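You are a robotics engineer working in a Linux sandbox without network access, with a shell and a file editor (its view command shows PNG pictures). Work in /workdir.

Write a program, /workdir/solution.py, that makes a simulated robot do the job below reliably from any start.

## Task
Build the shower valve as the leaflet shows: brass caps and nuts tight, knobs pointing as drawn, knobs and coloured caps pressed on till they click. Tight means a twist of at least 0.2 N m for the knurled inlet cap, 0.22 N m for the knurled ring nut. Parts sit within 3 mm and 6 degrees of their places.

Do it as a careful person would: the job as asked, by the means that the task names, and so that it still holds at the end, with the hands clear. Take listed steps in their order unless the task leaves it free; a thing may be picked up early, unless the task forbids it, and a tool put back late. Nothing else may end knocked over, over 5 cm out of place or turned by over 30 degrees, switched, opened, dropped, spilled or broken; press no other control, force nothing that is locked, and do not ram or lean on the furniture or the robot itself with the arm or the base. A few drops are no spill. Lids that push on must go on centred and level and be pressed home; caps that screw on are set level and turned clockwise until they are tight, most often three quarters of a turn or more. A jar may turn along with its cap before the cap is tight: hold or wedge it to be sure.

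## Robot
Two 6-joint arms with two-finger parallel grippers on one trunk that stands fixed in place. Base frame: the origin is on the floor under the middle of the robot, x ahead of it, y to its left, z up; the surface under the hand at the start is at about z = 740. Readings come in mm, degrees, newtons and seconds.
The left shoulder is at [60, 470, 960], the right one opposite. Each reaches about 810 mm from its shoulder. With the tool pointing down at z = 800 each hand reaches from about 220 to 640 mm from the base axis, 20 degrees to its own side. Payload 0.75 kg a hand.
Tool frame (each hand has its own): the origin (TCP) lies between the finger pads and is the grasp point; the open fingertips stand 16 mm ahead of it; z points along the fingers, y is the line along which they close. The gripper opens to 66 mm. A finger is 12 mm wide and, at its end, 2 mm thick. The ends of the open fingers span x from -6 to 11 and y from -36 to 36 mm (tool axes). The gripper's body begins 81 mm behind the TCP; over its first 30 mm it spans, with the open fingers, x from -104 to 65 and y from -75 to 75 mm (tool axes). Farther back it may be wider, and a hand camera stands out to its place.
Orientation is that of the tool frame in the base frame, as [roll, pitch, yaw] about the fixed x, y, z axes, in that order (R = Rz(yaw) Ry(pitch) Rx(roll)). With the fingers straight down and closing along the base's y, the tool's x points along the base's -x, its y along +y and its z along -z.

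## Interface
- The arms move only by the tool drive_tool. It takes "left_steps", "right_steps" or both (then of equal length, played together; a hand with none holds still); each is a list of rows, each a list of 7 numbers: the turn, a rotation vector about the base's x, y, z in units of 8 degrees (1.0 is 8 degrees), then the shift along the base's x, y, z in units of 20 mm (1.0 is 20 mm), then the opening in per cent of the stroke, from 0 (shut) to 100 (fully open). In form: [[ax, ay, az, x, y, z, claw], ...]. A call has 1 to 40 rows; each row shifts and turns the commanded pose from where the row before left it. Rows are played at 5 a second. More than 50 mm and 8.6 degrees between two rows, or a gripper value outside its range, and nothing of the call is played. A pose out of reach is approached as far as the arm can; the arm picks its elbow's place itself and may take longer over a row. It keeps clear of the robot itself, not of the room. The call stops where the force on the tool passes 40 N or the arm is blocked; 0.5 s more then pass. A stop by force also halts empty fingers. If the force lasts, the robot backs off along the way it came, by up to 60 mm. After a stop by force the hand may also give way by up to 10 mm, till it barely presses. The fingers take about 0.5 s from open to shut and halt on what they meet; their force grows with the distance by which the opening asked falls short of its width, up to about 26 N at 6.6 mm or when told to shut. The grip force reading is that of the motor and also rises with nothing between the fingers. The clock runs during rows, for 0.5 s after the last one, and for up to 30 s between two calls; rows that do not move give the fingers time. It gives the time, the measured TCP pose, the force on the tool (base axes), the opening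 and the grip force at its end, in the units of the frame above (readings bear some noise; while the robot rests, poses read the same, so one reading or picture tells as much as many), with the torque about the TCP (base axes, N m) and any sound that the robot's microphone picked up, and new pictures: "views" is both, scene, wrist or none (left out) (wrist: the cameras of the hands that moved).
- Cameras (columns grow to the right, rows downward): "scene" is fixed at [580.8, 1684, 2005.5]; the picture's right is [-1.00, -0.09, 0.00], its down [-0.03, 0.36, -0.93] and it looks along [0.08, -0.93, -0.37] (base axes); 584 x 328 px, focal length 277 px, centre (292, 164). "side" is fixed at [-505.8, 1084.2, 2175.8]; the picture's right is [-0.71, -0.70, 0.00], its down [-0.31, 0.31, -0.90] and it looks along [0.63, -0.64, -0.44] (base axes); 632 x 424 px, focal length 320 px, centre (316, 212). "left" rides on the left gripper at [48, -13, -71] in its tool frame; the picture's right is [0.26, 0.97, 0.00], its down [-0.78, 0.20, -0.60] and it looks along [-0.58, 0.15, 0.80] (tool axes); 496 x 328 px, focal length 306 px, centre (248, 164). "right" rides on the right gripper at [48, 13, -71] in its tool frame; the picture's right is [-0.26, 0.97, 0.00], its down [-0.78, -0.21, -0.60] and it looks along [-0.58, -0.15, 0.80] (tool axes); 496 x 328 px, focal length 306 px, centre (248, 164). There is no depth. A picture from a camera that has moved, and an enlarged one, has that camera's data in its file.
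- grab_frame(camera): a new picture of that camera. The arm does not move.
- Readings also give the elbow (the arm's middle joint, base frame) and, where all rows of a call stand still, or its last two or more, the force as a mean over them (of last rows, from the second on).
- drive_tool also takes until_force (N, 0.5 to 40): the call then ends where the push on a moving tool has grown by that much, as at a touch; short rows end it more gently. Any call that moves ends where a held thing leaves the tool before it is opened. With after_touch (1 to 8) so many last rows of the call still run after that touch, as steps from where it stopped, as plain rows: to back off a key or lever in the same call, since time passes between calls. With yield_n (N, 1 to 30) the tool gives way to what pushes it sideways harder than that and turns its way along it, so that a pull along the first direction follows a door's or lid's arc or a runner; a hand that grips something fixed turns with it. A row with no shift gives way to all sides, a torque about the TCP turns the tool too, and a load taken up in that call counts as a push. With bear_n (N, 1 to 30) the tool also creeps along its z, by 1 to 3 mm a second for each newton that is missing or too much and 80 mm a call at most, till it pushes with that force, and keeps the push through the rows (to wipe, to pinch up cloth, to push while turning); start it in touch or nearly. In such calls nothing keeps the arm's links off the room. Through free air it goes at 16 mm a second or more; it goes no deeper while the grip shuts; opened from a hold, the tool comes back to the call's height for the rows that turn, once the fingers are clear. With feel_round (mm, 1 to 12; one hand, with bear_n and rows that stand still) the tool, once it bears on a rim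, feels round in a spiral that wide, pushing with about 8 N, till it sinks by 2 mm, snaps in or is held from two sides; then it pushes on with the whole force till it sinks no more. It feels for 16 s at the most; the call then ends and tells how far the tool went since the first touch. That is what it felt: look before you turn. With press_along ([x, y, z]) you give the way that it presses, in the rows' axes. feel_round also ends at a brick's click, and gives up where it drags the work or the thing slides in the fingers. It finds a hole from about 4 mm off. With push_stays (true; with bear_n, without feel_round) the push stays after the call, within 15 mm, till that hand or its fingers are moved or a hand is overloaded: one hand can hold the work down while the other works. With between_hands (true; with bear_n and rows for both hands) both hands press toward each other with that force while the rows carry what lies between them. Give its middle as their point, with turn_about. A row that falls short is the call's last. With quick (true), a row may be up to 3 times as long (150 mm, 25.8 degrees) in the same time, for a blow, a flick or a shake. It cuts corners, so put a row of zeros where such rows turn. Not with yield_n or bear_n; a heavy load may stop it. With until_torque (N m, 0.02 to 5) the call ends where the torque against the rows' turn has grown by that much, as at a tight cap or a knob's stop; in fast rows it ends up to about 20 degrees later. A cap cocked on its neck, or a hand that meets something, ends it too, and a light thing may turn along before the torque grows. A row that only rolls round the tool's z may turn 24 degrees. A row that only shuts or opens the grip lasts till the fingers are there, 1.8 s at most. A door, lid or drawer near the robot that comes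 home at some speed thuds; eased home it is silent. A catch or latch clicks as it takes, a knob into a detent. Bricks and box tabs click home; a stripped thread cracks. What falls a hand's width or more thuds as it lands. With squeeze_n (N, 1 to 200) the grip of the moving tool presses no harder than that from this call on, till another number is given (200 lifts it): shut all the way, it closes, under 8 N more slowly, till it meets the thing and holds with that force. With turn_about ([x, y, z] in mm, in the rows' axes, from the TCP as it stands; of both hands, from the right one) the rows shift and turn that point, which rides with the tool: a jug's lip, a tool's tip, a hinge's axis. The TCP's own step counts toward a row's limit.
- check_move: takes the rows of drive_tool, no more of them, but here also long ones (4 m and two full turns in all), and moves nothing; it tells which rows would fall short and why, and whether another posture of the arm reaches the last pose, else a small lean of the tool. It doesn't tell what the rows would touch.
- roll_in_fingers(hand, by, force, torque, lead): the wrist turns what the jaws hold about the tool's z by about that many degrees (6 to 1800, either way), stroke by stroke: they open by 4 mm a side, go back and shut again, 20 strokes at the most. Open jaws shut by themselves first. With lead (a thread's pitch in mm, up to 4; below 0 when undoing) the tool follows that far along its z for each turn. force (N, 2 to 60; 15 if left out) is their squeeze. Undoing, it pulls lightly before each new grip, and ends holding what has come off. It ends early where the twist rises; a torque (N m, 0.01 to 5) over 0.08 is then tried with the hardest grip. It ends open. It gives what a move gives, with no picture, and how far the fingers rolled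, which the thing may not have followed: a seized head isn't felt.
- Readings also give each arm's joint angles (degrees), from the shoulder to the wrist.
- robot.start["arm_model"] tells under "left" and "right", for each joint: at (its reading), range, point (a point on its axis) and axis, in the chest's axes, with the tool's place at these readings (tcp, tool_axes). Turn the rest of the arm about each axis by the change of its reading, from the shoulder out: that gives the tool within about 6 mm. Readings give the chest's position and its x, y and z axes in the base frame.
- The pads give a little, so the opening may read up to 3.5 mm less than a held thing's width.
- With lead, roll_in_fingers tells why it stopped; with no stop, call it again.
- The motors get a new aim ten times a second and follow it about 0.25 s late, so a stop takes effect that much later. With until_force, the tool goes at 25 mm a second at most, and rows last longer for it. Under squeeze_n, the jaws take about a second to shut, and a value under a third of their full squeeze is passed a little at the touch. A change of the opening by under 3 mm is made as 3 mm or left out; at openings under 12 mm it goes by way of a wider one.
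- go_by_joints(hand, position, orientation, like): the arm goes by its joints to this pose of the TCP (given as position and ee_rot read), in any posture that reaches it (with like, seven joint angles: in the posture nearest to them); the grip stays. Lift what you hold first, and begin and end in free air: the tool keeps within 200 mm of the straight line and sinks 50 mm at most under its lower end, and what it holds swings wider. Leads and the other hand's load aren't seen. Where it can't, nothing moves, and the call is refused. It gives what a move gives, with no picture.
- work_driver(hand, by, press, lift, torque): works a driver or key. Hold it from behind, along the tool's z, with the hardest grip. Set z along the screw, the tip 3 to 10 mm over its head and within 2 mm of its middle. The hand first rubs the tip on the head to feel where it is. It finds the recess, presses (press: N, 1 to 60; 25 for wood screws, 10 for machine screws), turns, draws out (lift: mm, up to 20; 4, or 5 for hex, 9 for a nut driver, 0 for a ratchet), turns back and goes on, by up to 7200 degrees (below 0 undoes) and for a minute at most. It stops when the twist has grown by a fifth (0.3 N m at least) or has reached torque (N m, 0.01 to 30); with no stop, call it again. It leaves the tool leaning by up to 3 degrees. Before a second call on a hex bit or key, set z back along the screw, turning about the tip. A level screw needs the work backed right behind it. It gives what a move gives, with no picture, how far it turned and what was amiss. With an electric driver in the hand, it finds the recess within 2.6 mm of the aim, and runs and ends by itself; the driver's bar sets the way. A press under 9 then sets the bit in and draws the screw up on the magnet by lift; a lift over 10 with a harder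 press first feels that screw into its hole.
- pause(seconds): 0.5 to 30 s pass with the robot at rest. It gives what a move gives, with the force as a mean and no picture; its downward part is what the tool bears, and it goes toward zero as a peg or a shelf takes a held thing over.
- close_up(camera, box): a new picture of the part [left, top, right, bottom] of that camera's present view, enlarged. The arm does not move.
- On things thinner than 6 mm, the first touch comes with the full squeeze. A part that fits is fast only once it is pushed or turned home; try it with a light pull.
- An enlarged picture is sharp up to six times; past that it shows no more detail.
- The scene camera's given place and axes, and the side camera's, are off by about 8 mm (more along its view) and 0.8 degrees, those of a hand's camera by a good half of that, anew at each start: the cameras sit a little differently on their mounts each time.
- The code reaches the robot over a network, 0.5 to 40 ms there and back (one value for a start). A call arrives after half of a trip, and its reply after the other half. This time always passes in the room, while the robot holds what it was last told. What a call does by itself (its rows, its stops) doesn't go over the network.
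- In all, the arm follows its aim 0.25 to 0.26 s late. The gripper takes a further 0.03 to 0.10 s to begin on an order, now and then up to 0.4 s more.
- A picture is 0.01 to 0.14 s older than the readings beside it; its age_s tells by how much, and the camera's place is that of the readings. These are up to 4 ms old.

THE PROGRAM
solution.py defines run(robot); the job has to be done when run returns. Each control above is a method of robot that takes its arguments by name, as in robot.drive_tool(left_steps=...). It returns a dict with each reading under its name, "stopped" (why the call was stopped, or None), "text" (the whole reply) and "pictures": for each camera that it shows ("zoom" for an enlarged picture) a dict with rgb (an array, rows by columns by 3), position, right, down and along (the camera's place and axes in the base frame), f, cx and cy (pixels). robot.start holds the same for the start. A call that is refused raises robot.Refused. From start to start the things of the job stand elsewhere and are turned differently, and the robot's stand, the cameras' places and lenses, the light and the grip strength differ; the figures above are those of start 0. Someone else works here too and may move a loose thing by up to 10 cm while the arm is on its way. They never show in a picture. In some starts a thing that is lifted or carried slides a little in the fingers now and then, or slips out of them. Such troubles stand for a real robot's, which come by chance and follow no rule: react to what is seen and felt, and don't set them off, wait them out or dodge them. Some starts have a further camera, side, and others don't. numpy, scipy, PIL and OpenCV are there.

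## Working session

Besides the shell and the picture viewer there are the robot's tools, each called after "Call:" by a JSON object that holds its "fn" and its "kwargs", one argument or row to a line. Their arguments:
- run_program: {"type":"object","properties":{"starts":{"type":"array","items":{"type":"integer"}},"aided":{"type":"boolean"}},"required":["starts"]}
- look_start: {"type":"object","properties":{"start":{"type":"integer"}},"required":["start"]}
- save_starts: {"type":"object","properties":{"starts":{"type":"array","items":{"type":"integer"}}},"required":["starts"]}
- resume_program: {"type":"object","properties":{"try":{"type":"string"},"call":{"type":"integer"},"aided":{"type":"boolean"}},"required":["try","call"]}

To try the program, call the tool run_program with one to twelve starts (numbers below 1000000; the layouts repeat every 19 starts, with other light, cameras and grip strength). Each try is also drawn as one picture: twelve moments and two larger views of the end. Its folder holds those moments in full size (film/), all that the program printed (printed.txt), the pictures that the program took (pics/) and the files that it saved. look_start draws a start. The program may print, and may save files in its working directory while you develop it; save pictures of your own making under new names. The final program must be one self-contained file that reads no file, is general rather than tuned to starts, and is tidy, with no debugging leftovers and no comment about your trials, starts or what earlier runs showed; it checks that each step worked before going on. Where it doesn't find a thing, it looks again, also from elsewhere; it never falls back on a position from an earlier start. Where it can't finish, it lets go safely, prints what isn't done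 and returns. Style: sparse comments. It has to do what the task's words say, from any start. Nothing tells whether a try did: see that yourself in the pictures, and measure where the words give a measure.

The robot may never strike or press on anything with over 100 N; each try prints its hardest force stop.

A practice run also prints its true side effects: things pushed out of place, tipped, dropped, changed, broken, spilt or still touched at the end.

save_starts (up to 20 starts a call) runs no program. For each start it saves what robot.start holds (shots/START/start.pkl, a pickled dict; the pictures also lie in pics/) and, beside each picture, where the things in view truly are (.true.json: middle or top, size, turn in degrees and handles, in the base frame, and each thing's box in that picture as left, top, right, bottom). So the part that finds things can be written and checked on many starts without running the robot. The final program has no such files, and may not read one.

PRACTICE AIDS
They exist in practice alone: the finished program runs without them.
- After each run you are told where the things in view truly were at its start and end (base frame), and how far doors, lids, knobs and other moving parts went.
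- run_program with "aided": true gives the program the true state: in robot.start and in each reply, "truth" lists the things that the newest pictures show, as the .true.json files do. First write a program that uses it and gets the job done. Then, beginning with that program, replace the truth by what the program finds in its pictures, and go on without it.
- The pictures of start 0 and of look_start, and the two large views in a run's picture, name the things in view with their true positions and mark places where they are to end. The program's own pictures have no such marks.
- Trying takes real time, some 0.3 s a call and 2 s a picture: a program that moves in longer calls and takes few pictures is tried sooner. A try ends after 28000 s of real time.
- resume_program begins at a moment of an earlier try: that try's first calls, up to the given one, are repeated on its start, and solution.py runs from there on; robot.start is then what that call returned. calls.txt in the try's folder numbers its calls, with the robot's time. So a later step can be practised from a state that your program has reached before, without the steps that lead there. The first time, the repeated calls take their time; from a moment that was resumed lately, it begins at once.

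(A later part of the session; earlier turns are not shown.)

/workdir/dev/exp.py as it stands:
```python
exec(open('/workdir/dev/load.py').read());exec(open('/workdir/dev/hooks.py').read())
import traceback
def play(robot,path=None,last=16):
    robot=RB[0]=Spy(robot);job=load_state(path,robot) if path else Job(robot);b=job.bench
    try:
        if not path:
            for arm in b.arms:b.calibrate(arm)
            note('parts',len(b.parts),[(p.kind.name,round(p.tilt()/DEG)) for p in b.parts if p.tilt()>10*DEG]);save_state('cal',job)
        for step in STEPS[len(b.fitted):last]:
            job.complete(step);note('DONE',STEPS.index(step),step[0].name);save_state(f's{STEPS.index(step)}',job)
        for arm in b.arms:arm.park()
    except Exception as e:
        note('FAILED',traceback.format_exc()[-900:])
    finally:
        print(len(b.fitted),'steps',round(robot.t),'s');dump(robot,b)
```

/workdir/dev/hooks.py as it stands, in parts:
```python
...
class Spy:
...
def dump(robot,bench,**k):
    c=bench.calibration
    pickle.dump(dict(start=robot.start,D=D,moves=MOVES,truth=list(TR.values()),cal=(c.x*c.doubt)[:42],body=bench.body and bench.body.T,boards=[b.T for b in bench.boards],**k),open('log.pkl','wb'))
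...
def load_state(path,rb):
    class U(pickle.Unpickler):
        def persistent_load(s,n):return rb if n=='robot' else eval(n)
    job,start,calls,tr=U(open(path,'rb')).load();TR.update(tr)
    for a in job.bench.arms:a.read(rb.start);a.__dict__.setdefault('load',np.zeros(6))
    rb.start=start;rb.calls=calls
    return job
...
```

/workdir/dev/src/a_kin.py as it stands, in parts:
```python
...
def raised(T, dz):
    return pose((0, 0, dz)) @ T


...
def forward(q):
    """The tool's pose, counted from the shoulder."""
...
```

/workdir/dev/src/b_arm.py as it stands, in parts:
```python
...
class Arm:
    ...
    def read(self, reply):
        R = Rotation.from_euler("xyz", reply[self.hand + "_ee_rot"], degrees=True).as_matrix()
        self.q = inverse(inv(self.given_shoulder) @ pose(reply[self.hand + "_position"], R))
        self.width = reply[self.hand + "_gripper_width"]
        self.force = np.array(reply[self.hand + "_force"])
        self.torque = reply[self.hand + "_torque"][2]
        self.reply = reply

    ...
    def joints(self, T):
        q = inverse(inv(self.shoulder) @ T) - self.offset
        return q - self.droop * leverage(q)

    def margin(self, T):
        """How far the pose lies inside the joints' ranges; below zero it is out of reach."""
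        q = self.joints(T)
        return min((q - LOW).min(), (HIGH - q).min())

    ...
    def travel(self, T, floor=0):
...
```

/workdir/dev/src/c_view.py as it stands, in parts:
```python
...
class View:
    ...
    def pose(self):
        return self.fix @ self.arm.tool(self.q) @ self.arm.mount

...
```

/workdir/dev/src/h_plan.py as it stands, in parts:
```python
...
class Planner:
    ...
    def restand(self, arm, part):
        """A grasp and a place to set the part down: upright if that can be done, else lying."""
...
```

```bash
cd /workdir/dev; cat src/ee_search.py src/f_calib.py; cat lg load.py ed.py
```

```text
# --------------------------------------------------------------- searching

RESTING = (0, 22, 50, 90, 180)
ANYHOW = (0, 20, 42, 65, 90, 115, 150, 180)


def best_views(views, point, radius, n):
    """The views that show a place best."""
    rim = ring(*point, radius, 8)[:, :3]
    worth = [view.shows(view.project(rim)).mean() ** 4 * view.f / norm(view.pose()[:3, 3] - point) ** 2
             * (apply(inv(view.pose()), point)[2] > 50) for view in views]
    return [views[i] for i in np.argsort(worth)[::-1][:n] if worth[i] > 0.04 * max(worth)]


def material_maps(views, box, body):
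    """For some heights and each material, a map from above of how far all views agree that it is there."""
    places, layers = grid(box, 3), []
    for z in (TABLE + 1, BOARD + 4, BOARD + 14, BOARD + 24, BOARD + 33):
        P = np.c_[places, np.full(len(places), z)]
        total, count = 0, 0
        for view in views:
            local = apply(inv(view.pose()), P)
            u = np.clip(view.pixels(local), 0, SIZE - 1).astype(int)
            shown = (view.clear()[u[:, 1], u[:, 0]] > 0) & (local[:, 2] > 50)
            shown[shown] = ~body.shape.hidden(apply(inv(body.T), P[shown]), apply(inv(body.T), view.pose()[:3, 3]), -2)
            weight = shown * (300 / norm(local, axis=1)) ** 2
            total, count = total + weight * (view.colours()[:, u[:, 1], u[:, 0]] + 100.0) / 200, count + weight
        layers.append((total / np.maximum(count, 1)) ** 2)
    return places, np.float32(layers).reshape(len(layers), CHROME + 1, -1, len(np.unique(places[:, 0])))


def morph(image, *operations):
    """Opens and closes a map with discs of these sizes in mm."""
    image = np.pad(image, 30, "edge")
    for operation, size in operations:
        image = cv2.morphologyEx(image, operation, cv2.getStructuringElement(cv2.MORPH_ELLIPSE, (size // 6 * 2 + 1,) * 2))
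    return image[30:-30, 30:-30]


def open_table(places, maps, boards, body):
    """Where on the map there is bare table or a board, or only a small thing on them."""
    wood, P = maps[0, WOOD], np.c_[places, np.full(len(places), TABLE + 4)]
    ground = (wood > 0.3).ravel()
    for board in boards:
        ground |= board.shape.distance(apply(inv(board.T), P)) < 0
    ground = morph(np.uint8(ground.reshape(wood.shape)), (cv2.MORPH_OPEN, 12), (cv2.MORPH_CLOSE, 80))
    return ground * (body.shape.distance(apply(inv(body.T), P)) > 2).reshape(wood.shape)


def peaks(places, scores, least, apart, n):
    found = []
    for i in np.argsort(-scores):
        if scores[i] < least or len(found) == n:
            break
        if all(norm(places[i] - places[j]) > apart for j in found):
            found.append(i)
    return found


def blobs(material, reach, places, maps, table):
    """Where a small patch of some material shows."""
    layers = maps[:, material] + maps[:, GREEN] * (material == WHITE)
    layers = [m - morph(m, (cv2.MORPH_CLOSE, 20), (cv2.MORPH_OPEN, 54 if material == WHITE else 66)) for m in layers]
    spots = np.max([cv2.GaussianBlur(m, (0, 0), 0.2 * reach) for m in layers], axis=0)
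    spots = spots * table * cv2.GaussianBlur(np.float32(table), (0, 0), 5) ** 2
    tops = spots >= cv2.dilate(spots, np.ones((5, 5), np.uint8))
    return places[peaks(places, (spots * tops).ravel(), 0.1, max(reach, 14), 12)]


def outlines(kind, views, box, places, table):
    """Where the outline of a shiny part shows: poses, best first."""
    found = []
    for x, y in grid((box[0] + 45, box[1] + 30, box[2] + 45, box[3] + 30), 90):
        seen = best_views(views, np.array([x, y, BOARD + 20]), 50, 4)
        yaws, z = (np.arange(0, 180, 6) * DEG, BOARD + 7) if kind is PLATE else ([0], BOARD - 1)
        if seen:
            found.append(sweep(kind.shape, seen, (x - 45, x + 44, y - 45, y + 44),
                               7 if kind is PLATE else 3, yaws, z, 5 if kind is PLATE else 3))
    poses, scores = (np.concatenate(column) for column in zip(*found))
    i, j = np.clip((poses[:, :2, 3] - places[0]) / 3, 0, np.array(table.shape[::-1]) - 1).astype(int).T
    return poses[peaks(poses[:, :2, 3], scores * table[j, i], 1, 25, 3 if kind is PLATE else 8)]


def likelihood(kind, T):
    """Parts mostly stand upright, and seldom on their heads."""
    return 0.85 if T[2, 2] < -0.3 and kind is not SLEEVE else 0.9 + 0.1 * abs(T[2, 2])


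def recognise(kind, views, near, floor, tilts, others=(), guesses=3):
    """The best pose of a part that rests about where a pose has its origin."""
    if kind is PLATE:
        T = hunt(kind.shape, views, near, variances((5, 5, 3), (2, 2, 3)), np.geomspace(4, 0.6, 12))[0]
        return max((T, T @ spun(np.pi)), key=lambda U: evidence(kind, views, U)[0])
    shape, place, rough = kind.plain, near[:3, 3], []
    shifts = np.c_[np.random.default_rng(0).normal(size=(90, 3)) * (5, 5, 2.5), np.zeros((90, 3))]
    for R in attitudes([tilt for tilt in tilts if tilt <= 90 or kind is not SLEEVE]):
        T = pose(np.r_[place[:2], 0] - R @ kind.heart, R)
        wide = 2 if kind is SLEEVE and R[2, 2] < 0.99 else 1
        poses = nudged(raised(T, floor - lowest(shape, T)), wide * shifts, np.zeros(3))
        scores = merit([Sight(shape, view, poses[0], 70, others) for view in views], poses, 2.5)
        rough.append((scores.max() * likelihood(kind, T), poses[scores.argmax()]))
    rough.sort(key=lambda r: -r[0])
    if rough[0][0] < 0:
        return rough[0][1]
    picks = []
    for _, T in rough:
        if len(picks) < guesses and all(angle(T[:3, 2], U[:3, 2]) > 28 * DEG for U in picks):
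            picks.append(T)
    picks = [hunt(shape, views, T, variances(2.5, 10), np.geomspace(2.5, 0.6, 9), others, 110)[0] for T in picks]
    T = max(picks, key=lambda T: evidence(kind, views, T, others, shape)[0])
    return best_spin(kind.shape, views, T) if kind.keyed else T


def evidence(kind, views, T, others=(), shape=None):
    """The merit of a loose part's pose, and its share of the most that it could be."""
    sights = [Sight(shape or kind.loose, view, T, 400, others) for view in views]
    score = merit(sights, T[None], 0.6)[0] * likelihood(kind, T)
    return score, score / np.mean([sight.area * (kind is not SLEEVE) + 5 * sight.length + 1 for sight in sights])


def examine(kind, views, near, floor, others):
    """A loose part's exact pose from close views, and the share of the evidence that it has."""
    T = recognise(kind, views, near if kind is PLATE else near @ pose(kind.heart), floor, ANYHOW, others, 4)
    T = align(kind.shape, views, T, (1, 0.7, 0.5), T, variances(2, 3), others)[0]
    if kind is SLEEVE and T[2, 2] < 0:
        T = T @ pose(2 * kind.shape.middle, DOWN)
    share = evidence(kind, views, T, others)[1]
    if T[2, 2] > 0.85:
        U = flat(T @ pose(kind.height * Z)) @ pose(-kind.height * Z)
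        U = locate(kind.shape, views, U, variances(1.5, (0.05, 0.05, 2)), others, 1.5)[0]
        level = evidence(kind, views, U, others)[1]
        if level > share - 0.035:
            return U, level
    return T, share


def overlap(a, b):
    """How deep two parts reach into each other."""
    return -min(p.shape.distance(apply(inv(p.T) @ q.T, np.vstack([q.shape.points[::5], q.shape.middle]))).min()
                for p, q in ((a, b), (b, a)))


def choose(guesses, kinds):
    """Shares the places out among the wanted kinds so that the sum of the merits is greatest."""
    groups = []
    for score, part in sorted(guesses, key=lambda g: -g[0]):
        group = next((g for g in groups if overlap(part, g[0][1]) > 5), None)
        if group is None:
            groups.append(group := [])
        group.append((score, part))
    if not groups:
        return []
    best = [[next((g for g in group if g[1].kind is kind), (0, None)) for group in groups] for kind in kinds]
    pairs = zip(*linear_sum_assignment([[-score for score, _ in row] for row in best]))
    chosen = sorted((best[i][j] for i, j in pairs if best[i][j][1]), key=lambda g: -g[0])
    for i, (_, part) in enumerate(chosen):
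        if any(overlap(part, other) > 5 for _, other in chosen[:i]):
            return choose([g for g in guesses if g[1] is not part], kinds)
    return [part for _, part in chosen]

# ------------------------------------------------------------- calibration


class Mark:
    """A flat-standing thing of known shape (the body or a board) that the arms are calibrated on."""

    def __init__(self, shape, T, doubt=(40, 40, 8 * DEG)):
        self.shape, self.doubt = shape, np.array(doubt)
        self.first = np.array([T[0, 3], T[1, 3], heading(T[:, 0])])
        self.T = T


class Calibration:
    """Finds joint offsets, camera mounts, shoulder places and the marks' places together."""

    DOUBT = np.r_[[2.5 * DEG] * 6, [0.3 * DEG] * 3, [5.0] * 3, [0.5 * DEG] * 3, [3.0] * 3, [0.25 * DEG] * 3]

    def __init__(self, arms):
        self.arms, self.marks, self.sightings = arms, [], []
        self.doubt = np.tile(self.DOUBT, 2)
        self.x = np.zeros(len(self.doubt))
        self.cover = np.eye(len(self.x))

    def add(self, mark):
        self.marks.append(mark)
        self.doubt, self.x = np.r_[self.doubt, mark.doubt], np.r_[self.x, 0, 0, 0]
        self.cover = np.pad(self.cover, (0, 3)) + np.diag(np.r_[np.zeros(len(self.cover)), 1, 1, 1])
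        self.use(self.x)
        return mark

    def use(self, x):
        x = x * self.doubt
        for arm, v in zip(self.arms, x[:42].reshape(2, 21)):
            arm.offset, arm.droop = v[:6], np.array([0, v[6], v[7], 0, v[8], 0])
            arm.mount = nudge(arm.given_mount, v[9:15])
            arm.shoulder = nudge(arm.given_shoulder, v[15:])
        for mark, v in zip(self.marks, x[42:].reshape(-1, 3)):
            v = mark.first + v
            mark.T = pose((v[0], v[1], TABLE), axis_turn(2, v[2]))

    @staticmethod
    def seen(arm, q, mark):
        """Where a mark should be in the camera's frame; without a mark, the fingers."""
        return inv(arm.mount) if mark is None else inv(arm.tool(q) @ arm.mount) @ mark.T

    def slopes(self, arm, q, mark, camera):
        """The mark's pose as a camera would have it, and how that varies with the unknowns."""
        T = camera @ self.seen(arm, q, mark)
        first = 21 * self.arms.index(arm)
        which = list(range(first, first + 21))
        if mark is not None:
            which += [42 + 3 * self.marks.index(mark) + k for k in range(3)]
        J = np.zeros((6, len(self.x)))
        for k in which:
            self.use(self.x + 1e-3 * (np.arange(len(self.x)) == k))
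            J[:, k] = 1e3 * gap(camera @ self.seen(arm, q, mark), T)
        self.use(self.x)
        return T, J

    def solve(self):
        for _ in range(5):
            H, g = np.eye(len(self.x)), -self.x
            for arm, q, mark, camera, T, info, J in self.sightings:
                r = gap(T, camera @ self.seen(arm, q, mark))
                J = np.pad(J, ((0, 0), (0, len(g) - J.shape[1])))
                weighed = J.T @ info / (1 + r @ info @ r / 16)
                H, g = H + weighed @ J, g + weighed @ r
            self.cover = np.linalg.inv(H)
            self.x = self.x + self.cover @ g
            self.use(self.x)

    def measure(self, view, mark, shape, slack=0.4, others=()):
        """Fits a mark in a view and learns from it; tells whether it was there."""
        camera = view.pose()
        guess, J = self.slopes(view.arm, view.q, mark, camera)
        cover = J @ self.cover @ J.T + variances(slack, slack / 3)
        T, doubt = guess, np.sqrt(np.trace(cover[:3, :3]))
        if doubt > 3:
            blurs = np.geomspace(min(doubt, 10), 1.0, 15)
            T, _ = max((hunt(shape, [view], guess, k * cover, blurs, others, 240) for k in (0.6, 1.5)),
                       key=lambda found: found[1])
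        T, info, met = align(shape, [view], T, (2.5, 2, 1.5, 1, 1, 0.7), T, 6 * cover, others)
        self.note(view, mark, met, gap(T, guess), doubt)
        r = gap(T, guess)
        if met < 0.25 or r @ np.linalg.solve(cover, r) > 45:
            return False
        info = np.linalg.solve(np.eye(6) + info @ variances(0.25, 0.09), info)
        self.sightings.append((view.arm, view.q, mark, camera, T, (info + info.T) / 2, J))
        self.solve()
        return True

    def measure_fingers(self, views):
        """The fingers stay dark while all else changes; their outline places the camera."""
        last = views[-1]
        rgb = np.uint8(np.percentile([view.rgb for view in views], 70, axis=0))
        view = View({"rgb": rgb, "f": last.f, "cx": last.centre[0], "cy": last.centre[1]}, last.arm)
        view.cache["lab"] = np.dstack([np.clip(view.lab()[..., 0], 20, 45)] * 3)
        view.cache["clear"] = np.pad(np.ones(SIZE[::-1] - 4, np.uint8), 2)
        parts = ((0.08, 1), (0.15, 0.75), (0.08, 1)) * 2
        lines = [(a + s * (b - a), a + t * (b - a))
                 for (a, b), (s, t) in zip(finger_edges(last.width).reshape(6, 2, 3), parts)]
        shape = Shape([(0, 0, 0, 0.5, 0, 1, CHROME)], lines=lines, spacing=0.8)
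        return self.measure(view, None, shape)

    def learn(self, views, mark, slacks):
        """Fits views to a mark in ever finer rounds; tells how many of them showed it."""
        for slack in slacks:
            for view in views:
                self.sightings = [s for s in self.sightings if s[1] is not view.q or s[2] is not mark]
                self.measure(view, mark, mark.shape, slack)
        return sum(s[1] is view.q and s[2] is mark for s in self.sightings for view in views)

    def note(self, *a):
        pass
#!/bin/bash
# lg [run glob] [exclude regex of first words] [width]
d=$(ls -d /workdir/runs/${1:-*}* | tail -1); sed 's/  */ /g;s/array//g;s/np.float64//g;s/\[ /[/g;s/ \]/]/g;s/\([0-9]\.[0-9][0-9]\)[0-9]*/\1/g;s/\.0\([],]\)/\1/g;s/^\[\([0-9]*\) t[0-9]*\]/\1/' $d/log.txt | grep -Ev "^[0-9]* (show|KEY|STATE|${2:-zzzz})" | cut -c1-${3:-220}
import glob,os
os.environ.setdefault('OPENBLAS_NUM_THREADS','1')
for _f in sorted(glob.glob('/workdir/dev/src/*.py')): exec(compile(open(_f).read(),_f,'exec'))
np.set_printoptions(precision=2,suppress=True,linewidth=200)
K6=np.r_[1,1,1,[1/DEG]*3]
import os
os.chdir('/workdir/dev/src')
def sub(f,a,b,n=1):
    s=open(f).read();assert a in s,(f,a);open(f,'w').write(s.replace(a,b,n))
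def block(f,start,end,new):
    s=open(f).read();a=s.index(start);b=s.index(end,a+1) if end else len(s);open(f,'w').write(s[:a]+new+s[b:])
```

```bash
cd /workdir/dev; for s in 98 100 101 102; do echo == $s; grep -E "TROUBLE|FAILED|restand|plan |STOP|SEARCH|parts " ../runs/026_start$s/log.txt | cut -c1-170 | tail -22; done
```

```text
== 98
[637 t1006] plan stop ring 41.64 7.43 20.0
[676 t1072] plan sleeve 1.24 0.0 0.0
[707 t1113] plan sleeve 13.6 3.13 20.0
[740 t1154] plan cover plate 0.02 1.33 0.0
[768 t1193] plan temperature knob 0.0 0.26 0.0
[813 t1247] plan lever knob 0.01 0.15 0.0
[857 t1301] plan red cap 49.15 4.18 10.0
[897 t1350] plan blue cap 63.71 7.68 10.0
[910 t1363] TROUBLE the grip on the blue cap failed
[923 t1382] plan blue cap 62.71 7.49 10.0
[936 t1395] TROUBLE the grip on the blue cap failed
[949 t1413] plan blue cap 63.85 7.71 10.0
[962 t1426] TROUBLE the grip on the blue cap failed
[975 t1445] plan blue cap 63.93 8.0 10.0
[988 t1458] TROUBLE the grip on the blue cap failed
[1001 t1476] plan blue cap 63.07 7.77 10.0
[1014 t1489] TROUBLE the grip on the blue cap failed
[1027 t1507] plan blue cap 63.3 7.73 10.0
[1040 t1520] TROUBLE the grip on the blue cap failed
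[1053 t1539] plan blue cap 62.92 7.57 10.0
[1066 t1552] TROUBLE the grip on the blue cap failed
[1066 t1552] FAILED Traceback (most recent call last):
== 100
[66 t110] parts 16 [('stop ring', 13), ('inlet cap', 64), ('check valve', 90), ('sleeve', 17)]
[103 t198] plan check valve 0.01 0.23 0.0
[193 t322] plan check valve 88.44 inf False
[193 t322] restand False 13.12 65.0 [348.41 311.51 774.79]
[206 t338] TROUBLE the grip on the check valve failed
[232 t378] plan check valve 88.39 inf False
[232 t378] restand True 6.09 95.0 [343.54 303.02 767.38]
[250 t405] plan check valve 89.76 inf False
[250 t405] restand False 8.12 50.0 [375.03 251.9  775.98]
[268 t437] plan check valve 0.02 0.23 0.0
[312 t488] plan inlet cap 0.0 0.0 0.0
[375 t600] STOP drive_tool stopped in row 3 (right hand): the torque grew by the amount asked; the commanded pose is now the measured one
[393 t613] STOP drive_tool stopped in row 2 (right hand): the torque grew by the amount asked; the commanded pose is now the measured one
[417 t650] plan inlet cap 90.14 inf False
[417 t650] restand False 7.41 50.0 [411.27 215.76 772.03]
[430 t664] TROUBLE the grip on the inlet cap failed
[440 t676] FAILED ^^^^^^^^^^^^^^^^^^^^^^^^
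== 101
[546 t809] TROUBLE the flow cartridge is not home
[610 t878] plan ring nut 0.0 0.68 0.0
[669 t988] STOP drive_tool stopped in row 35 (left hand): the torque grew by the amount asked; the commanded pose is now the measured one
[679 t1000] plan ring nut 13.16 0.46 5.0
[732 t1103] STOP drive_tool stopped in row 35 (left hand): the torque grew by the amount asked; the commanded pose is now the measured one
[742 t1115] plan stop ring 0.0 0.89 0.0
[790 t1190] plan sleeve 0.93 0.06 0.0
[820 t1228] plan sleeve 0.01 0.0 0.0
[850 t1266] plan cover plate 0.01 0.64 0.0
[883 t1307] plan temperature knob 0.02 inf False
[883 t1307] restand False 1.97 15.0 [ 475.65 -217.25  773.44]
[902 t1336] plan temperature knob 0.0 1.19 5.0
[937 t1383] STOP drive_tool stopped in row 4 (right hand): the force on the tool passed its limit at 40 N (the readings are from after the
[946 t1393] plan lever knob 0.0 1.15 0.0
[1019 t1474] TROUBLE the lever knob is not home
[1079 t1541] TROUBLE the lever knob is not home
[1139 t1607] TROUBLE the lever knob is not home
[1199 t1671] TROUBLE the lever knob is not home
[1259 t1740] TROUBLE the lever knob is not home
[1319 t1804] TROUBLE the lever knob is not home
[1379 t1868] TROUBLE the lever knob is not home
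[1379 t1868] FAILED Traceback (most recent call last):
== 102
[239 t408] restand False 9.34 55.0 [330.21 208.23 775.39]
[252 t423] TROUBLE the grip on the check valve failed
[266 t443] plan check valve 90.82 inf False
[266 t443] restand False 8.92 55.0 [330.21 208.23 775.39]
[279 t458] TROUBLE the grip on the check valve failed
[292 t474] SEARCH check valve 0
[306 t495] plan check valve 91.1 inf False
[306 t495] restand False 9.03 55.0 [330.21 208.23 775.39]
[319 t510] TROUBLE the grip on the check valve failed
[332 t527] plan check valve 91.57 inf False
[332 t527] restand False 9.14 55.0 [330.21 208.23 775.39]
[345 t543] TROUBLE the grip on the check valve failed
[358 t559] SEARCH check valve 0
[372 t579] plan check valve 90.74 inf False
[372 t579] restand False 8.74 55.0 [330.21 208.23 775.39]
[385 t595] TROUBLE the grip on the check valve failed
[398 t611] plan check valve 90.6 inf False
[398 t611] restand False 8.92 55.0 [330.21 208.23 775.39]
[411 t627] TROUBLE the grip on the check valve failed
[411 t627] FAILED Traceback (most recent call last):
    self.restand(arm, part)
  File "/workdir/dev/src/i_job.py", line 134, in restand
```

```bash
cd /workdir/dev; ./lg 026_start102 "body|zzz" 200 | sed -n '/plan check valve 9/,$p' | head -40; tail -12 ../runs/026_start100/log.txt; ./lg 026_start98 "body" 200 | sed -n '/plan blue/,$p' | head -12
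```

```text
185 plan check valve 90.52 inf False
185 restand False 9.06 55.0 [330.21 208.23 775.39]
187 pre check valve [0.19 0.2 0.34 0. -0.2 0.] 0.39 0.62
196 grip 0.0 [-30.7 10.53 39.77 -8.07 3.07 44.48] [0.8 1. 1.6]
198 TROUBLE the grip on the check valve failed
203 follow [0.05 0.06 0.21 0.12 -0.08 0.04] 0.54
208 MEASURE check valve [100.93 2.58 38.9] 1.41 0.02 0.13 [-0.82 0.41 -0.42 0.11] []
208 effort 12.26 ('right', ([2.03, 0. , 32.22]), (5.00), ([0., 0., 0., -0., -0., 18.]))
215 slid [-1.5 0.2 -8.3] -0.73 54.7 [0.47 -0.28 0.05 0.15 0.54 -3.04]
216 block 54.4
220 follow [-1.54 -0.8 -0.85 0.1 -0.04 -9.15] 0.53
220 effort 11.18 None
225 inspect check valve [446.1 53.99 781.08] 96.23 0.17 []
225 SEARCH check valve 0
239 inspect check valve [271.68 182.86 747.18] 90.0 0.67 [(268, 184, 747, 93, 90, 737.0)]
239 plan check valve 90.0 inf False
239 restand False 9.34 55.0 [330.21 208.23 775.39]
241 pre check valve [-0.07 0.19 0.42 0.02 -0.57 0.] 0.38 0.6
250 grip 0.0 [-28.53 13.52 37.12 -8.89 4.01 47.07] [-0.9 0.2 1.1]
252 TROUBLE the grip on the check valve failed
257 follow [0. 0.13 -0. 0.07 -0.11 0.04] 0.56
262 MEASURE check valve [101.91 1.04 31.46] 0.91 0.12 0.05 [-0.83 0.04 -0.48 -0.01] []
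262 effort 11.25 None
266 inspect check valve [271.44 183.2 748.03] 90.82 0.68 [(268, 184, 747, 93, 90, 737.0)]
266 plan check valve 90.82 inf False
266 restand False 8.92 55.0 [330.21 208.23 775.39]
268 pre check valve [0.4 0.15 0.16 -0. -0.12 0.] 0.43 0.6
277 grip 0.0 [-29.78 13.72 37.67 -9.28 3.81 47.86] [-0.4 -0.1 0.6]
279 TROUBLE the grip on the check valve failed
284 follow [-0.23 0.31 -0.02 0.08 -0.09 0.09] 0.56
288 MEASURE check valve [101.23 2.42 37.97] 1.67 0.12 0.13 [-0.8 0.42 -0.38 0.02] []
288 effort 11.25 None
292 inspect check valve [439.95 54.61 787.04] 177.87 0.11 []
292 SEARCH check valve 0
306 inspect check valve [271.47 183.15 747.89] 91.1 0.69 [(268, 184, 747, 93, 90, 737.0)]
306 plan check valve 91.1 inf False
306 restand False 9.03 55.0 [330.21 208.23 775.39]
308 pre check valve [0.32 0.22 0.08 -0.01 -0.02 0.] 0.43 0.6
317 grip 0.0 [-30.32 13.23 38.23 -8.94 3.95 46.79] [0.6 1. 2.1]
319 TROUBLE the grip on the check valve failed
                                      ~~~~~~~~~~^^^^^^^^^^^^^^^^
  File "/workdir/dev/src/d_shape.py", line 210, in edge_terms
    keep = view.shows(view.pixels(P))
  File "/workdir/dev/src/c_view.py", line 62, in shows
    return sample(self.clear(), np.atleast_2d(u)[None])[0] > 0
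           ~~~~~~^^^^^^^^^^^^^^^^^^^^^^^^^^^^^^^^^^^^^^
  File "/workdir/dev/src/c_view.py", line 14, in sample
    return cv2.remap(image, u, None, cv2.INTER_LINEAR, borderMode=cv2.BORDER_REPLICATE)
           ~~~~~~~~~^^^^^^^^^^^^^^^^^^^^^^^^^^^^^^^^^^^^^^^^^^^^^^^^^^^^^^^^^^^^^^^^^^^
cv2.error: OpenCV(4.12.0) /io/opencv/modules/imgproc/src/imgwarp.cpp:1703: error: (-215:Assertion failed) !_map1.empty() in function 'remap'


897 plan blue cap 63.71 7.68 10.0
899 pre blue cap [-1.53 0.66 0.36 -0.1 0.33 0.] 0.62 0.85
908 grip 0.0 [12.6 1.42 28.25 -0.23 -0.17 0.07] [0.4 -0.4 1.]
910 TROUBLE the grip on the blue cap failed
915 follow [0.01 -0.03 0.26 -0.19 0.05 0.09] 0.33
919 MEASURE blue cap [37.52 -0.76 101.33] 0.74 0.2 0.1 [-0.98 0. -0.98 0.43] []
919 effort 2.33 None
923 inspect blue cap [332.12 -171.87 749.06] 62.71 0.78 [(336, -174, 749, 107, 63, 733.0)]
923 plan blue cap 62.71 7.49 10.0
925 pre blue cap [-0.94 0.48 -0.01 -0.2 -0.39 0.] 0.46 0.87
934 grip 0.0 [10.98 0.16 27.68 0.08 -0.6 -0.19] [0.4 0.4 0.8]
936 TROUBLE the grip on the blue cap failed
```

```bash
cd /workdir/dev; ./lg 026_start101 "body|zzz" 260 | sed -n '/DONE 4/,/DONE 5/p' | head -60; cat sm.py
```

```text
481 DONE 4 thermostat cartridge
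481 effort 5.33 None
487 inspect flow cartridge [455.91 224.1 763.12] 64.97 -0.14 []
487 SEARCH flow cartridge 0
503 inspect flow cartridge [448.54 209.25 754.15] 107.64 0.65 []
503 plan flow cartridge 107.64 inf False
503 TROUBLE no way was found to grasp the flow cartridge
508 follow [-0.71 0.24 0.26 0.09 0.08 -0.2] 0.56
512 MEASURE flow cartridge [38.43 -0.42 25.33] 2.02 0.31 0.19 [-0.62 0.3 -0.93 0.12] []
524 press 2:28.2F-2 8:23.8F-1 14:23.7F-0 18:22.7F-1 22:20.2F0 26:18.3F1 30:18.2F5
529 MEASURE flow cartridge [37.82 0.53 24.95] 3.79 -0.49 0.16 [-0.61 0.25 -0.94 0.09] []
541 press 2:28.4F-1 8:26.4F-1 14:26.4F-1 18:25.6F1 22:23.7F0 26:20.5F0 30:18.3F4
546 MEASURE flow cartridge [37.96 -0.27 34.12] 3.89 -1.35 0.11 [-0.81 0.35 -0.78 0.02] []
546 TROUBLE the flow cartridge is not home
551 follow [0.39 0.41 0.34 0.06 0.06 0.13] 0.56
555 MEASURE flow cartridge [37.93 -0.2 25.21] 2.48 0.44 0.2 [-0.62 0.29 -0.94 0.11] []
567 press 2:29.8F-2 8:29.3F-0 14:28.8F-0 18:25.1F0 22:23.1F1 26:20.1F-0 30:18.1F9
572 MEASURE flow cartridge [38.09 0.53 24.95] 3.71 0.87 0.17 [-0.6 0.25 -0.93 0.1] []
584 press 2:28.2F-2 8:28.5F-0 14:28.0F-0 18:27.0F0 22:24.0F1 26:20.9F1 30:18.2F6
589 MEASURE flow cartridge [37.72 0.75 25.21] 4.52 1.57 0.15 [-0.61 0.27 -0.93 0.1] []
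601 press 2:28.4F-2 8:28.7F0 14:25.9F1 18:23.1F0 22:22.9F-0 26:19.2F-0 30:18.3F8
606 MEASURE flow cartridge [37.53 0.36 24.99] 4.36 2.27 0.13 [-0.61 0.21 -0.94 0.07] []
606 DONE 5 flow cartridge
# sm.py RUN:call,call RUN:call ... [cols] [scale]
import sys,glob,cv2,re
sys.path.insert(0,'/workdir/dev')
from mont import montage
ims=[];labels=[];rest=[a for a in sys.argv[1:] if ':' not in a]
for a in sys.argv[1:]:
    if ':' in a:
        r,calls=a.split(':');run=sorted(glob.glob(f'/workdir/runs/{r}*'))[0]
        for c,i in re.findall(r'\[(\d+) t\d+\] show (\d+)',open(run+'/log.txt').read()):
            if c in calls.split(',') or not calls:ims.append(cv2.imread(f'{run}/show_{int(i):03d}.jpg')[...,::-1]);labels.append(r[-3:]+':'+c)
montage(ims,int(rest[0]) if rest else 4,scale=float(rest[1]) if len(rest)>1 else 1,labels=labels)
```

```bash
cd /workdir/dev; ls ../runs/026_start98 | grep -v show_ | head -40; sed -n '895,912p' ../runs/026_start98/calls.txt | cut -c1-260; cat > /tmp/a.py <<'E'
import pickle,sys
L=pickle.load(open(f'/workdir/runs/{sys.argv[1]}/log.pkl','rb'))
a,b=int(sys.argv[2]),int(sys.argv[3])
for c,m in L['moves']:
    if a<=c<=b: print(c,{k.split('_',1)[1]:v for k,v in m.items() if any(w in k for w in('position','ee_rot','joint','force')) and 'finger' not in k})
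E
python /tmp/a.py 026_start98 896 910; python /tmp/a.py 026_start102 185 198
```

```text
calls.txt
film
film.png
log.pkl
log.txt
pics
printed.txt
solution.py
state_cal.pkl
state_s0.pkl
state_s1.pkl
state_s10.pkl
state_s11.pkl
state_s12.pkl
state_s13.pkl
state_s14.pkl
state_s2.pkl
state_s3.pkl
state_s4.pkl
state_s5.pkl
state_s6.pkl
state_s7.pkl
state_s8.pkl
state_s9.pkl
895 1346.8 s close_up
896 1349.9 s drive_tool
897 1350.0 s close_up
898 1354.1 s drive_tool
899 1354.1 s close_up
900 1355.0 s drive_tool
901 1355.8 s drive_tool
902 1356.5 s drive_tool
903 1357.2 s drive_tool
904 1358.0 s drive_tool
905 1358.7 s drive_tool
906 1359.5 s drive_tool
907 1360.2 s drive_tool
908 1361.2 s drive_tool
909 1362.1 s drive_tool
910 1362.8 s drive_tool
911 1363.8 s drive_tool
912 1364.7 s drive_tool
896 {'position': [304.1, -170.6, 901.1], 'ee_rot': [179.1, 4.9, -175.5], 'force': [-0.1, -1.5, 0.3], 'joint angles': [52.4, 9.8, 0.0, 109.1, -3.6, 57.1, 49.7]}
898 {'position': [297.2, -164.4, 784.1], 'ee_rot': [-179.5, 51.8, 177.6], 'force': [-0.2, 0.7, 1.8], 'joint angles': [75.6, 31.6, 0.0, 125.7, -82.9, 50.8, 150.3]}
900 {'position': [296.8, -164.4, 783.6], 'ee_rot': [-179.6, 51.7, 177.8], 'force': [0.0, 0.6, 1.6], 'joint angles': [75.6, 31.6, 0.0, 125.8, -83.1, 50.7, 150.5]}
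901 {'position': [296.7, -164.7, 783.1], 'ee_rot': [-179.5, 51.7, 177.8], 'force': [0.6, 0.5, 1.3], 'joint angles': [75.6, 31.6, 0.0, 125.8, -83.1, 50.7, 150.5]}
902 {'position': [296.6, -164.9, 783.0], 'ee_rot': [-179.5, 51.7, 177.9], 'force': [1.0, 1.3, 1.5], 'joint angles': [75.6, 31.7, 0.0, 125.8, -83.1, 50.7, 150.5]}
903 {'position': [296.5, -165.0, 782.8], 'ee_rot': [-179.4, 51.7, 177.9], 'force': [-0.4, 0.8, 1.5], 'joint angles': [75.6, 31.7, 0.0, 125.9, -83.1, 50.7, 150.5]}
904 {'position': [296.4, -165.2, 782.7], 'ee_rot': [-179.4, 51.7, 178.0], 'force': [-0.2, 0.1, 0.0], 'joint angles': [75.6, 31.7, 0.0, 125.9, -83.1, 50.7, 150.5]}
905 {'position': [296.4, -165.3, 782.7], 'ee_rot': [-179.3, 51.6, 178.0], 'force': [-0.1, 1.3, 0.7], 'joint angles': [75.6, 31.7, 0.0, 125.9, -83.1, 50.7, 150.5]}
906 {'position': [296.3, -165.4, 782.5], 'ee_rot': [-179.3, 51.6, 178.0], 'force': [0.2, 0.4, 1.7], 'joint angles': [75.7, 31.7, 0.0, 125.9, -83.1, 50.7, 150.5]}
907 {'position': [296.2, -165.5, 782.4], 'ee_rot': [-179.2, 51.6, 178.1], 'force': [-0.6, 1.2, 1.6], 'joint angles': [75.7, 31.7, 0.0, 125.9, -83.1, 50.7, 150.5]}
908 {'position': [296.1, -164.9, 782.1], 'ee_rot': [-179.2, 51.5, 178.3], 'force': [0.4, -0.4, 1.0], 'mean force': [-0.19, 0.66, 1.09], 'joint angles': [75.7, 31.7, 0.0, 126.0, -83.3, 50.5, 150.5]}
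909 {'position': [295.7, -166.1, 781.7], 'ee_rot': [-178.7, 51.4, 178.6], 'force': [-0.4, -0.6, 1.4], 'mean force': [0.12, -0.06, 0.96], 'joint angles': [75.7, 31.7, 0.0, 126.0, -82.9, 50.5, 150.1]}
910 {'position': [295.7, -166.1, 781.6], 'ee_rot': [-178.7, 51.4, 178.6], 'force': [0.3, -0.7, 1.1], 'joint angles': [75.7, 31.7, 0.0, 126.0, -82.9, 50.5, 150.1]}
186 {'position': [260.8, 193.1, 818.2], 'ee_rot': [159.0, -22.8, 61.3], 'force': [-0.1, -0.5, 0.8], 'joint angles': [71.4, 16.7, 0.0, 126.5, -45.5, 45.5, -16.5]}
188 {'position': [260.0, 193.4, 808.2], 'ee_rot': [161.0, -26.7, 52.7], 'force': [0.5, 0.2, 1.2], 'joint angles': [72.4, 18.5, 0.0, 127.5, -49.7, 44.5, -19.9]}
189 {'position': [259.9, 193.6, 808.0], 'ee_rot': [161.0, -26.7, 52.6], 'force': [0.5, -1.0, 1.4], 'joint angles': [72.4, 18.5, 0.0, 127.5, -49.7, 44.5, -19.9]}
190 {'position': [259.8, 193.7, 807.9], 'ee_rot': [161.0, -26.7, 52.6], 'force': [0.0, -1.0, 1.9], 'joint angles': [72.4, 18.5, 0.0, 127.5, -49.7, 44.5, -19.9]}
191 {'position': [259.7, 193.9, 807.7], 'ee_rot': [161.1, -26.7, 52.6], 'force': [0.4, 0.1, 1.5], 'joint angles': [72.4, 18.5, 0.0, 127.6, -49.7, 44.5, -19.9]}
192 {'position': [259.6, 194.1, 807.7], 'ee_rot': [161.1, -26.7, 52.5], 'force': [-0.1, 0.4, 0.5], 'joint angles': [72.4, 18.6, 0.0, 127.6, -49.7, 44.5, -19.9]}
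193 {'position': [259.5, 194.3, 807.6], 'ee_rot': [161.1, -26.7, 52.5], 'force': [-0.4, 0.2, 1.5], 'joint angles': [72.4, 18.6, 0.0, 127.6, -49.7, 44.5, -19.9]}
194 {'position': [259.4, 194.4, 807.4], 'ee_rot': [161.2, -26.8, 52.5], 'force': [-0.3, 0.9, 2.6], 'joint angles': [72.4, 18.6, 0.0, 127.6, -49.8, 44.5, -19.9]}
195 {'position': [259.4, 194.5, 807.3], 'ee_rot': [161.2, -26.8, 52.5], 'force': [-0.1, -1.2, 0.8], 'joint angles': [72.4, 18.6, 0.0, 127.6, -49.8, 44.5, -19.9]}
196 {'position': [259.3, 194.5, 807.2], 'ee_rot': [161.3, -26.9, 52.1], 'force': [0.8, 1.0, 1.6], 'mean force': [-0.24, 0.15, 1.44], 'joint angles': [72.4, 18.6, 0.0, 127.7, -49.8, 44.5, -20.2]}
197 {'position': [259.0, 194.5, 807.1], 'ee_rot': [161.5, -27.0, 51.8], 'force': [-0.1, 1.4, 1.6], 'mean force': [0.01, 0.35, 1.1], 'joint angles': [72.4, 18.6, 0.0, 127.7, -49.7, 44.5, -20.5]}
198 {'position': [259.0, 194.5, 807.0], 'ee_rot': [161.5, -27.0, 51.8], 'force': [-0.3, 0.0, 0.8], 'joint angles': [72.4, 18.6, 0.0, 127.7, -49.7, 44.5, -20.5]}
```

```bash
cd /workdir/dev; ls ../runs/026_start98/film; python - <<'E'
from PIL import Image
import glob
f=sorted(glob.glob('/workdir/runs/026_start98/film/*'))
print(Image.open(f[-1]).size)
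E
```

```text
00_0s.png
01_41s.png
02_111s.png
03_195s.png
04_275s.png
05_382s.png
06_481s.png
07_670s.png
08_930s.png
09_1148s.png
10_1343s.png
11_1552s.png
(640, 400)
```

View /workdir/runs/026_start102/film.png

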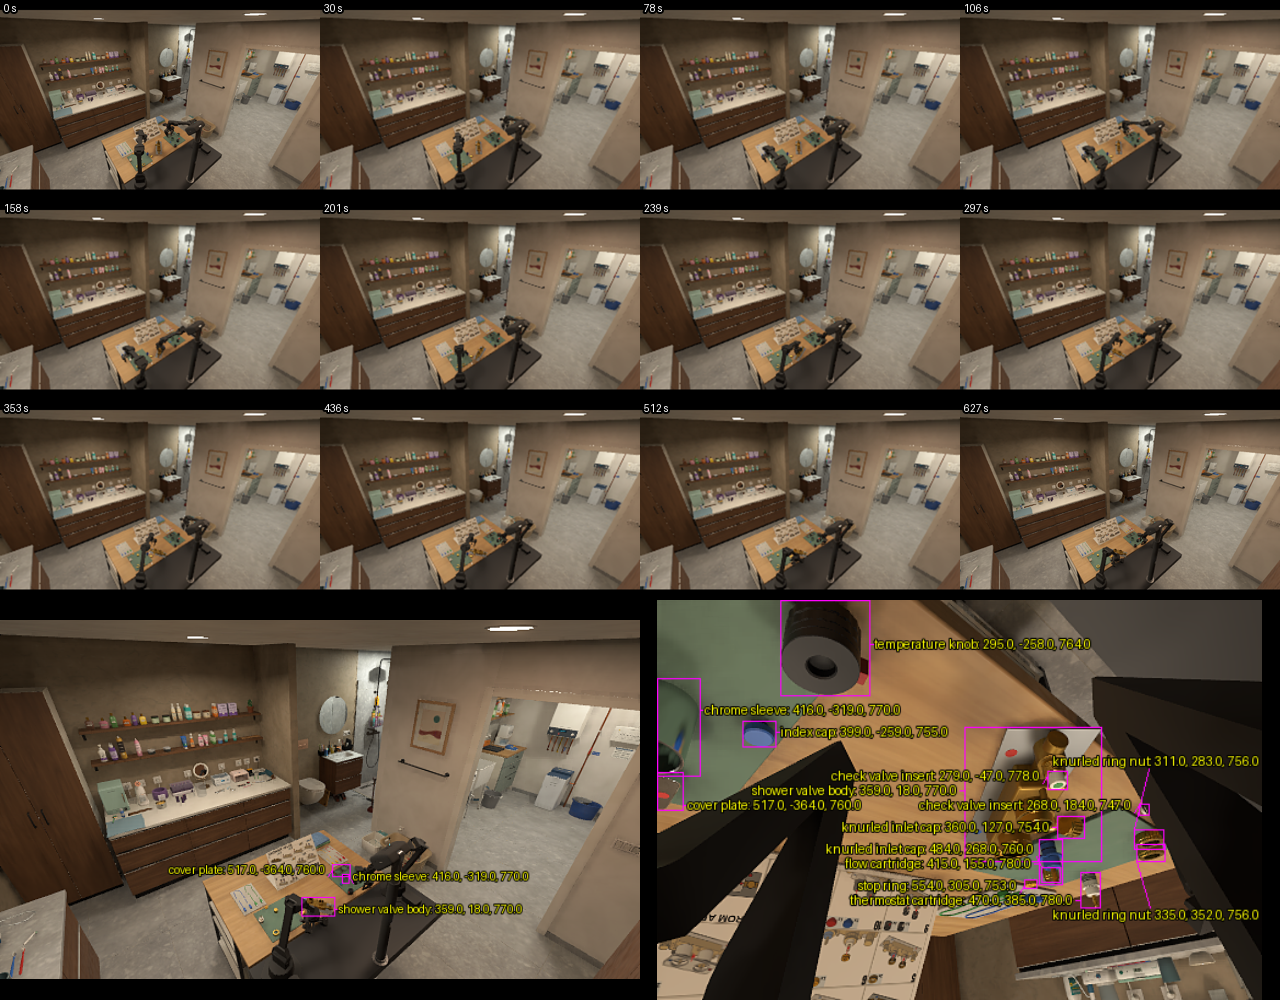

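```bash
cd /workdir; cat solution.py; cp solution.py dev/stub.py; grep STATE runs/026_start102/log.txt runs/026_start98/log.txt | tail -20; cat > solution.py <<'E'
exec(open('/workdir/dev/exp.py').read())
def run(robot):
    robot=RB[0]=Spy(robot);job=load_state('/workdir/runs/026_start102/state_s0.pkl',robot);b=job.bench;arm=b.arms[0]
    part=[p for p in b.parts if p.kind is CHECK][0]
    g,T=job.planner.restand(arm,part)
    goal=part.T@g
    d=gap(forward(arm.joints(goal)),forward(arm.q))
    r=robot.check_move(left_steps=[[*map(float,d[3:]/8/DEG),*map(float,d[:3]/20),50]])
    print(goal.round(2),arm.joints(goal)/DEG);print({k:v for k,v in r.items() if k!='pictures'})
    r=robot.drive_tool(left_steps=[[*map(float,d[3:]/8/DEG/10),*map(float,d[:3]/20/10),50]]*10)
    print(r['text'][:600])
    print(robot.start['arm_model']['left'])
E
```

```text
exec(open('/workdir/dev/exp.py').read())
def run(robot):
    play(robot)
runs/026_start102/log.txt:[66 t116] STATE cal call 66
runs/026_start102/log.txt:[134 t240] STATE s0 call 134
runs/026_start98/log.txt:[66 t114] STATE cal call 66
runs/026_start98/log.txt:[132 t236] STATE s0 call 132
runs/026_start98/log.txt:[217 t340] STATE s1 call 217
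runs/026_start98/log.txt:[307 t470] STATE s2 call 307
runs/026_start98/log.txt:[401 t627] STATE s3 call 401
runs/026_start98/log.txt:[451 t702] STATE s4 call 451
runs/026_start98/log.txt:[506 t776] STATE s5 call 506
runs/026_start98/log.txt:[570 t885] STATE s6 call 570
runs/026_start98/log.txt:[633 t998] STATE s7 call 633
runs/026_start98/log.txt:[659 t1040] STATE s8 call 659
runs/026_start98/log.txt:[703 t1106] STATE s9 call 703
runs/026_start98/log.txt:[736 t1148] STATE s10 call 736
runs/026_start98/log.txt:[764 t1185] STATE s11 call 764
runs/026_start98/log.txt:[809 t1240] STATE s12 call 809
runs/026_start98/log.txt:[853 t1294] STATE s13 call 853
runs/026_start98/log.txt:[893 t1344] STATE s14 call 893
```

Call:
{"fn": "resume_program", "kwargs": {
  "try": "026_start102",
  "call": 187
}}

```text
start 102: the program ran to its end; ended at 337 s after 2 calls; force stops 0; side effects: none; picture: runs/027_start102/film.png
truly, at the start (base frame, mm): shower valve body middle [437.0, -52.0, 770.0], turned -36.0 degrees; check valve insert middle [392.0, 267.0, 760.0], turned -4.0 degrees; chrome sleeve middle [434.0, -464.0, 770.0], turned 6.0 degrees; chrome sleeve middle [416.0, -319.0, 770.0], turned 50.0 degrees; thermostat cartridge middle [470.0, 385.0, 780.0], turned 137.0 degrees; flow cartridge middle [415.0, 155.0, 780.0], turned 77.0 degrees; stop ring middle [554.0, 305.0, 753.0], turned -32.0 degrees; cover plate middle [517.0, -364.0, 760.0], turned -90.0 degrees; knurled inlet cap middle [360.0, 127.0, 754.0], turned 10.0 degrees; knurled inlet cap middle [484.0, 268.0, 760.0], turned 12.0 degrees; knurled ring nut middle [335.0, 352.0, 756.0], turned 44.0 degrees; knurled ring nut middle [311.0, 283.0, 756.0], turned 36.0 degrees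; temperature knob middle [295.0, -258.0, 764.0], turned -169.0 degrees; lever knob middle [338.0, -364.0, 764.0], turned -90.0 degrees; index cap middle [375.0, -419.0, 755.0], turned 83.0 degrees; index cap middle [399.0, -259.0, 755.0], turned 139.0 degrees
truly, at the end (base frame, mm): shower valve body middle [360.0, 19.0, 770.0], turned 30.0 degrees; check valve insert middle [274.0, -36.0, 778.0], turned 55.0 degrees; chrome sleeve middle [434.0, -464.0, 770.0], turned 6.0 degrees; check valve insert middle [268.0, 184.0, 747.0], turned 93.0 degrees; chrome sleeve middle [416.0, -319.0, 770.0], turned 50.0 degrees; thermostat cartridge middle [470.0, 385.0, 780.0], turned 137.0 degrees; flow cartridge middle [415.0, 155.0, 780.0], turned 77.0 degrees; stop ring middle [554.0, 305.0, 753.0], turned -32.0 degrees; cover plate middle [517.0, -364.0, 760.0], turned -90.0 degrees; knurled inlet cap middle [484.0, 268.0, 760.0], turned 12.0 degrees; knurled ring nut middle [335.0, 352.0, 756.0], turned 44.0 degrees; knurled ring nut middle [311.0, 283.0, 756.0], turned 36.0 degrees; temperature knob middle [295.0, -258.0, 764.0], turned -169.0 degrees; lever knob middle [338.0, -364.0, 764.0], turned -90.0 degrees; index cap middle [375.0, -419.0, 755.0], turned 83.0 degrees; index cap middle [399.0, -259.0, 755.0], turned 139.0 degrees
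[[  0.81   0.09   0.58 265.69]
 [  0.07  -1.     0.05 186.15]
 [  0.59  -0.    -0.81 755.99]
 [  0.     0.     0.     1.  ]] [-73.34  28.42 129.34  72.99  38.85  37.58]
{'stopped': None, 'text': "left hand would fall short: row 1 (row 1: the arm would meet the robot's body; short by 50.0 mm and 43.0 degrees; no clear posture reaches the last pose from here; it does with the tool turned by [-2.0, 30.0, 0.0] degrees about the base axes)", 'left hand would fall short': "row 1 (row 1: the arm would meet the robot's body; short by 50.0 mm and 43.0 degrees; no clear posture reaches the last pose from here; it does with the tool turned by [-2.0, 30.0, 0.0] degrees about the base axes)"}
t: 336.6
left_position: [262.7, 191.5, 807.7]
left_ee_rot: [161.2, -26.8, 52.5]
left_force: [0.2, -0.4, 1.2]
left_torque: [0.05, -0.04, 0.08]
left_gripper_width: 33.0
left_finger_force: 0.0
left_joint angles: [72.0, 19.0, 0.0, 126.7, -49.5, 44.7, -20.7]
left_elbow: [107.0, 324.0, 1223.9]
left hand out of reach, approached as far as the arm can: row 3 (row 3: the arm would meet the robot's body; short by 6.0 mm and 5.0 degrees)
right_position: [322.0, -471.2, 978.6]
right_ee_rot: [179.7, 0.7, 178.1]
right_force: [1.6, 0.3, -0.2]
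right_torque: [0.02, -0.03, 0.0]
right_gripper_width: 66.0
right_f
{'at': [33.84, 13.94, 0.0, 80.34, -0.03, 86.46, 33.66], 'range': [[-175.0, 175.0], [-104.0, 70.0], [0.0, 0.0], [2.0, 178.0], [-175.0, 175.0], [-105.0, 126.0], [-175.0, 175.0]], 'point': [[60.0, 470.0, -48.0], [60.0, 470.0, 0.0], [60.0, 470.0, 0.0], [168.0, 397.6, 276.8], [333.7, 286.5, 261.9], [416.5, 231.0, 254.4], [415.5, 231.8, 149.7]], 'axis': [[0.0, 0.0, -1.0], [0.5568, 0.8306, 0.0], [0.0, 0.0, 0.0], [0.5568, 0.8306, 0.0], [-0.8283, 0.5553, 0.0746], [0.5568, 0.8306, 0.0006], [0.0103, -0.0076, 0.9999]], 'slides': [False, False, False, False, False, False, False], 'tcp': [414.6, 232.5, 54.7], 'tool_axes': [[-1.0, 0.0023, 0.0095], [0.0024, 1.0, 0.0076], [-0.0095, 0.0076, -0.9999]]}
```

```bash
cd /workdir; cat > solution.py <<'E'
exec(open('/workdir/dev/exp.py').read())
def run(robot):
    robot=RB[0]=Spy(robot);arm=Arm(robot,'left');rng=np.random.default_rng(1);out=[]
    arm.travel(pose((330,300,930),DOWN))
    while len(out)<260:
        p=np.array([rng.uniform(120,330),rng.uniform(-50,620),700])
        R=rot(rng.uniform(0,6.3)*Z)@rot(rng.uniform(0,55)*DEG*Y)@rot(rng.uniform(0,6.3)*Z)@DOWN
        T=pose(p,R)
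        if min(arm.margin(raised(T,d)) for d in (0,100,200))<2*DEG:continue
        qs=[arm.q+(arm.joints(raised(T,200))-arm.q)*t for t in np.linspace(0,1,5)]
        P=[forward(q) for q in qs];P+=[raised(P[-1],-10*i) for i in range(1,21)]
        rows=[[*map(float,d[3:]/8/DEG),*map(float,d[:3]/20),50] for a,b in zip(P,P[1:]) for d in [gap(b,a)]]
        try:r=robot.check_move(left_steps=rows);out.append((T,r['text']))
        except robot.Refused as e:out.append((T,'REF '+str(e)))
    pickle.dump(out,open('probe.pkl','wb'))
E
```

```text
(no output)
```

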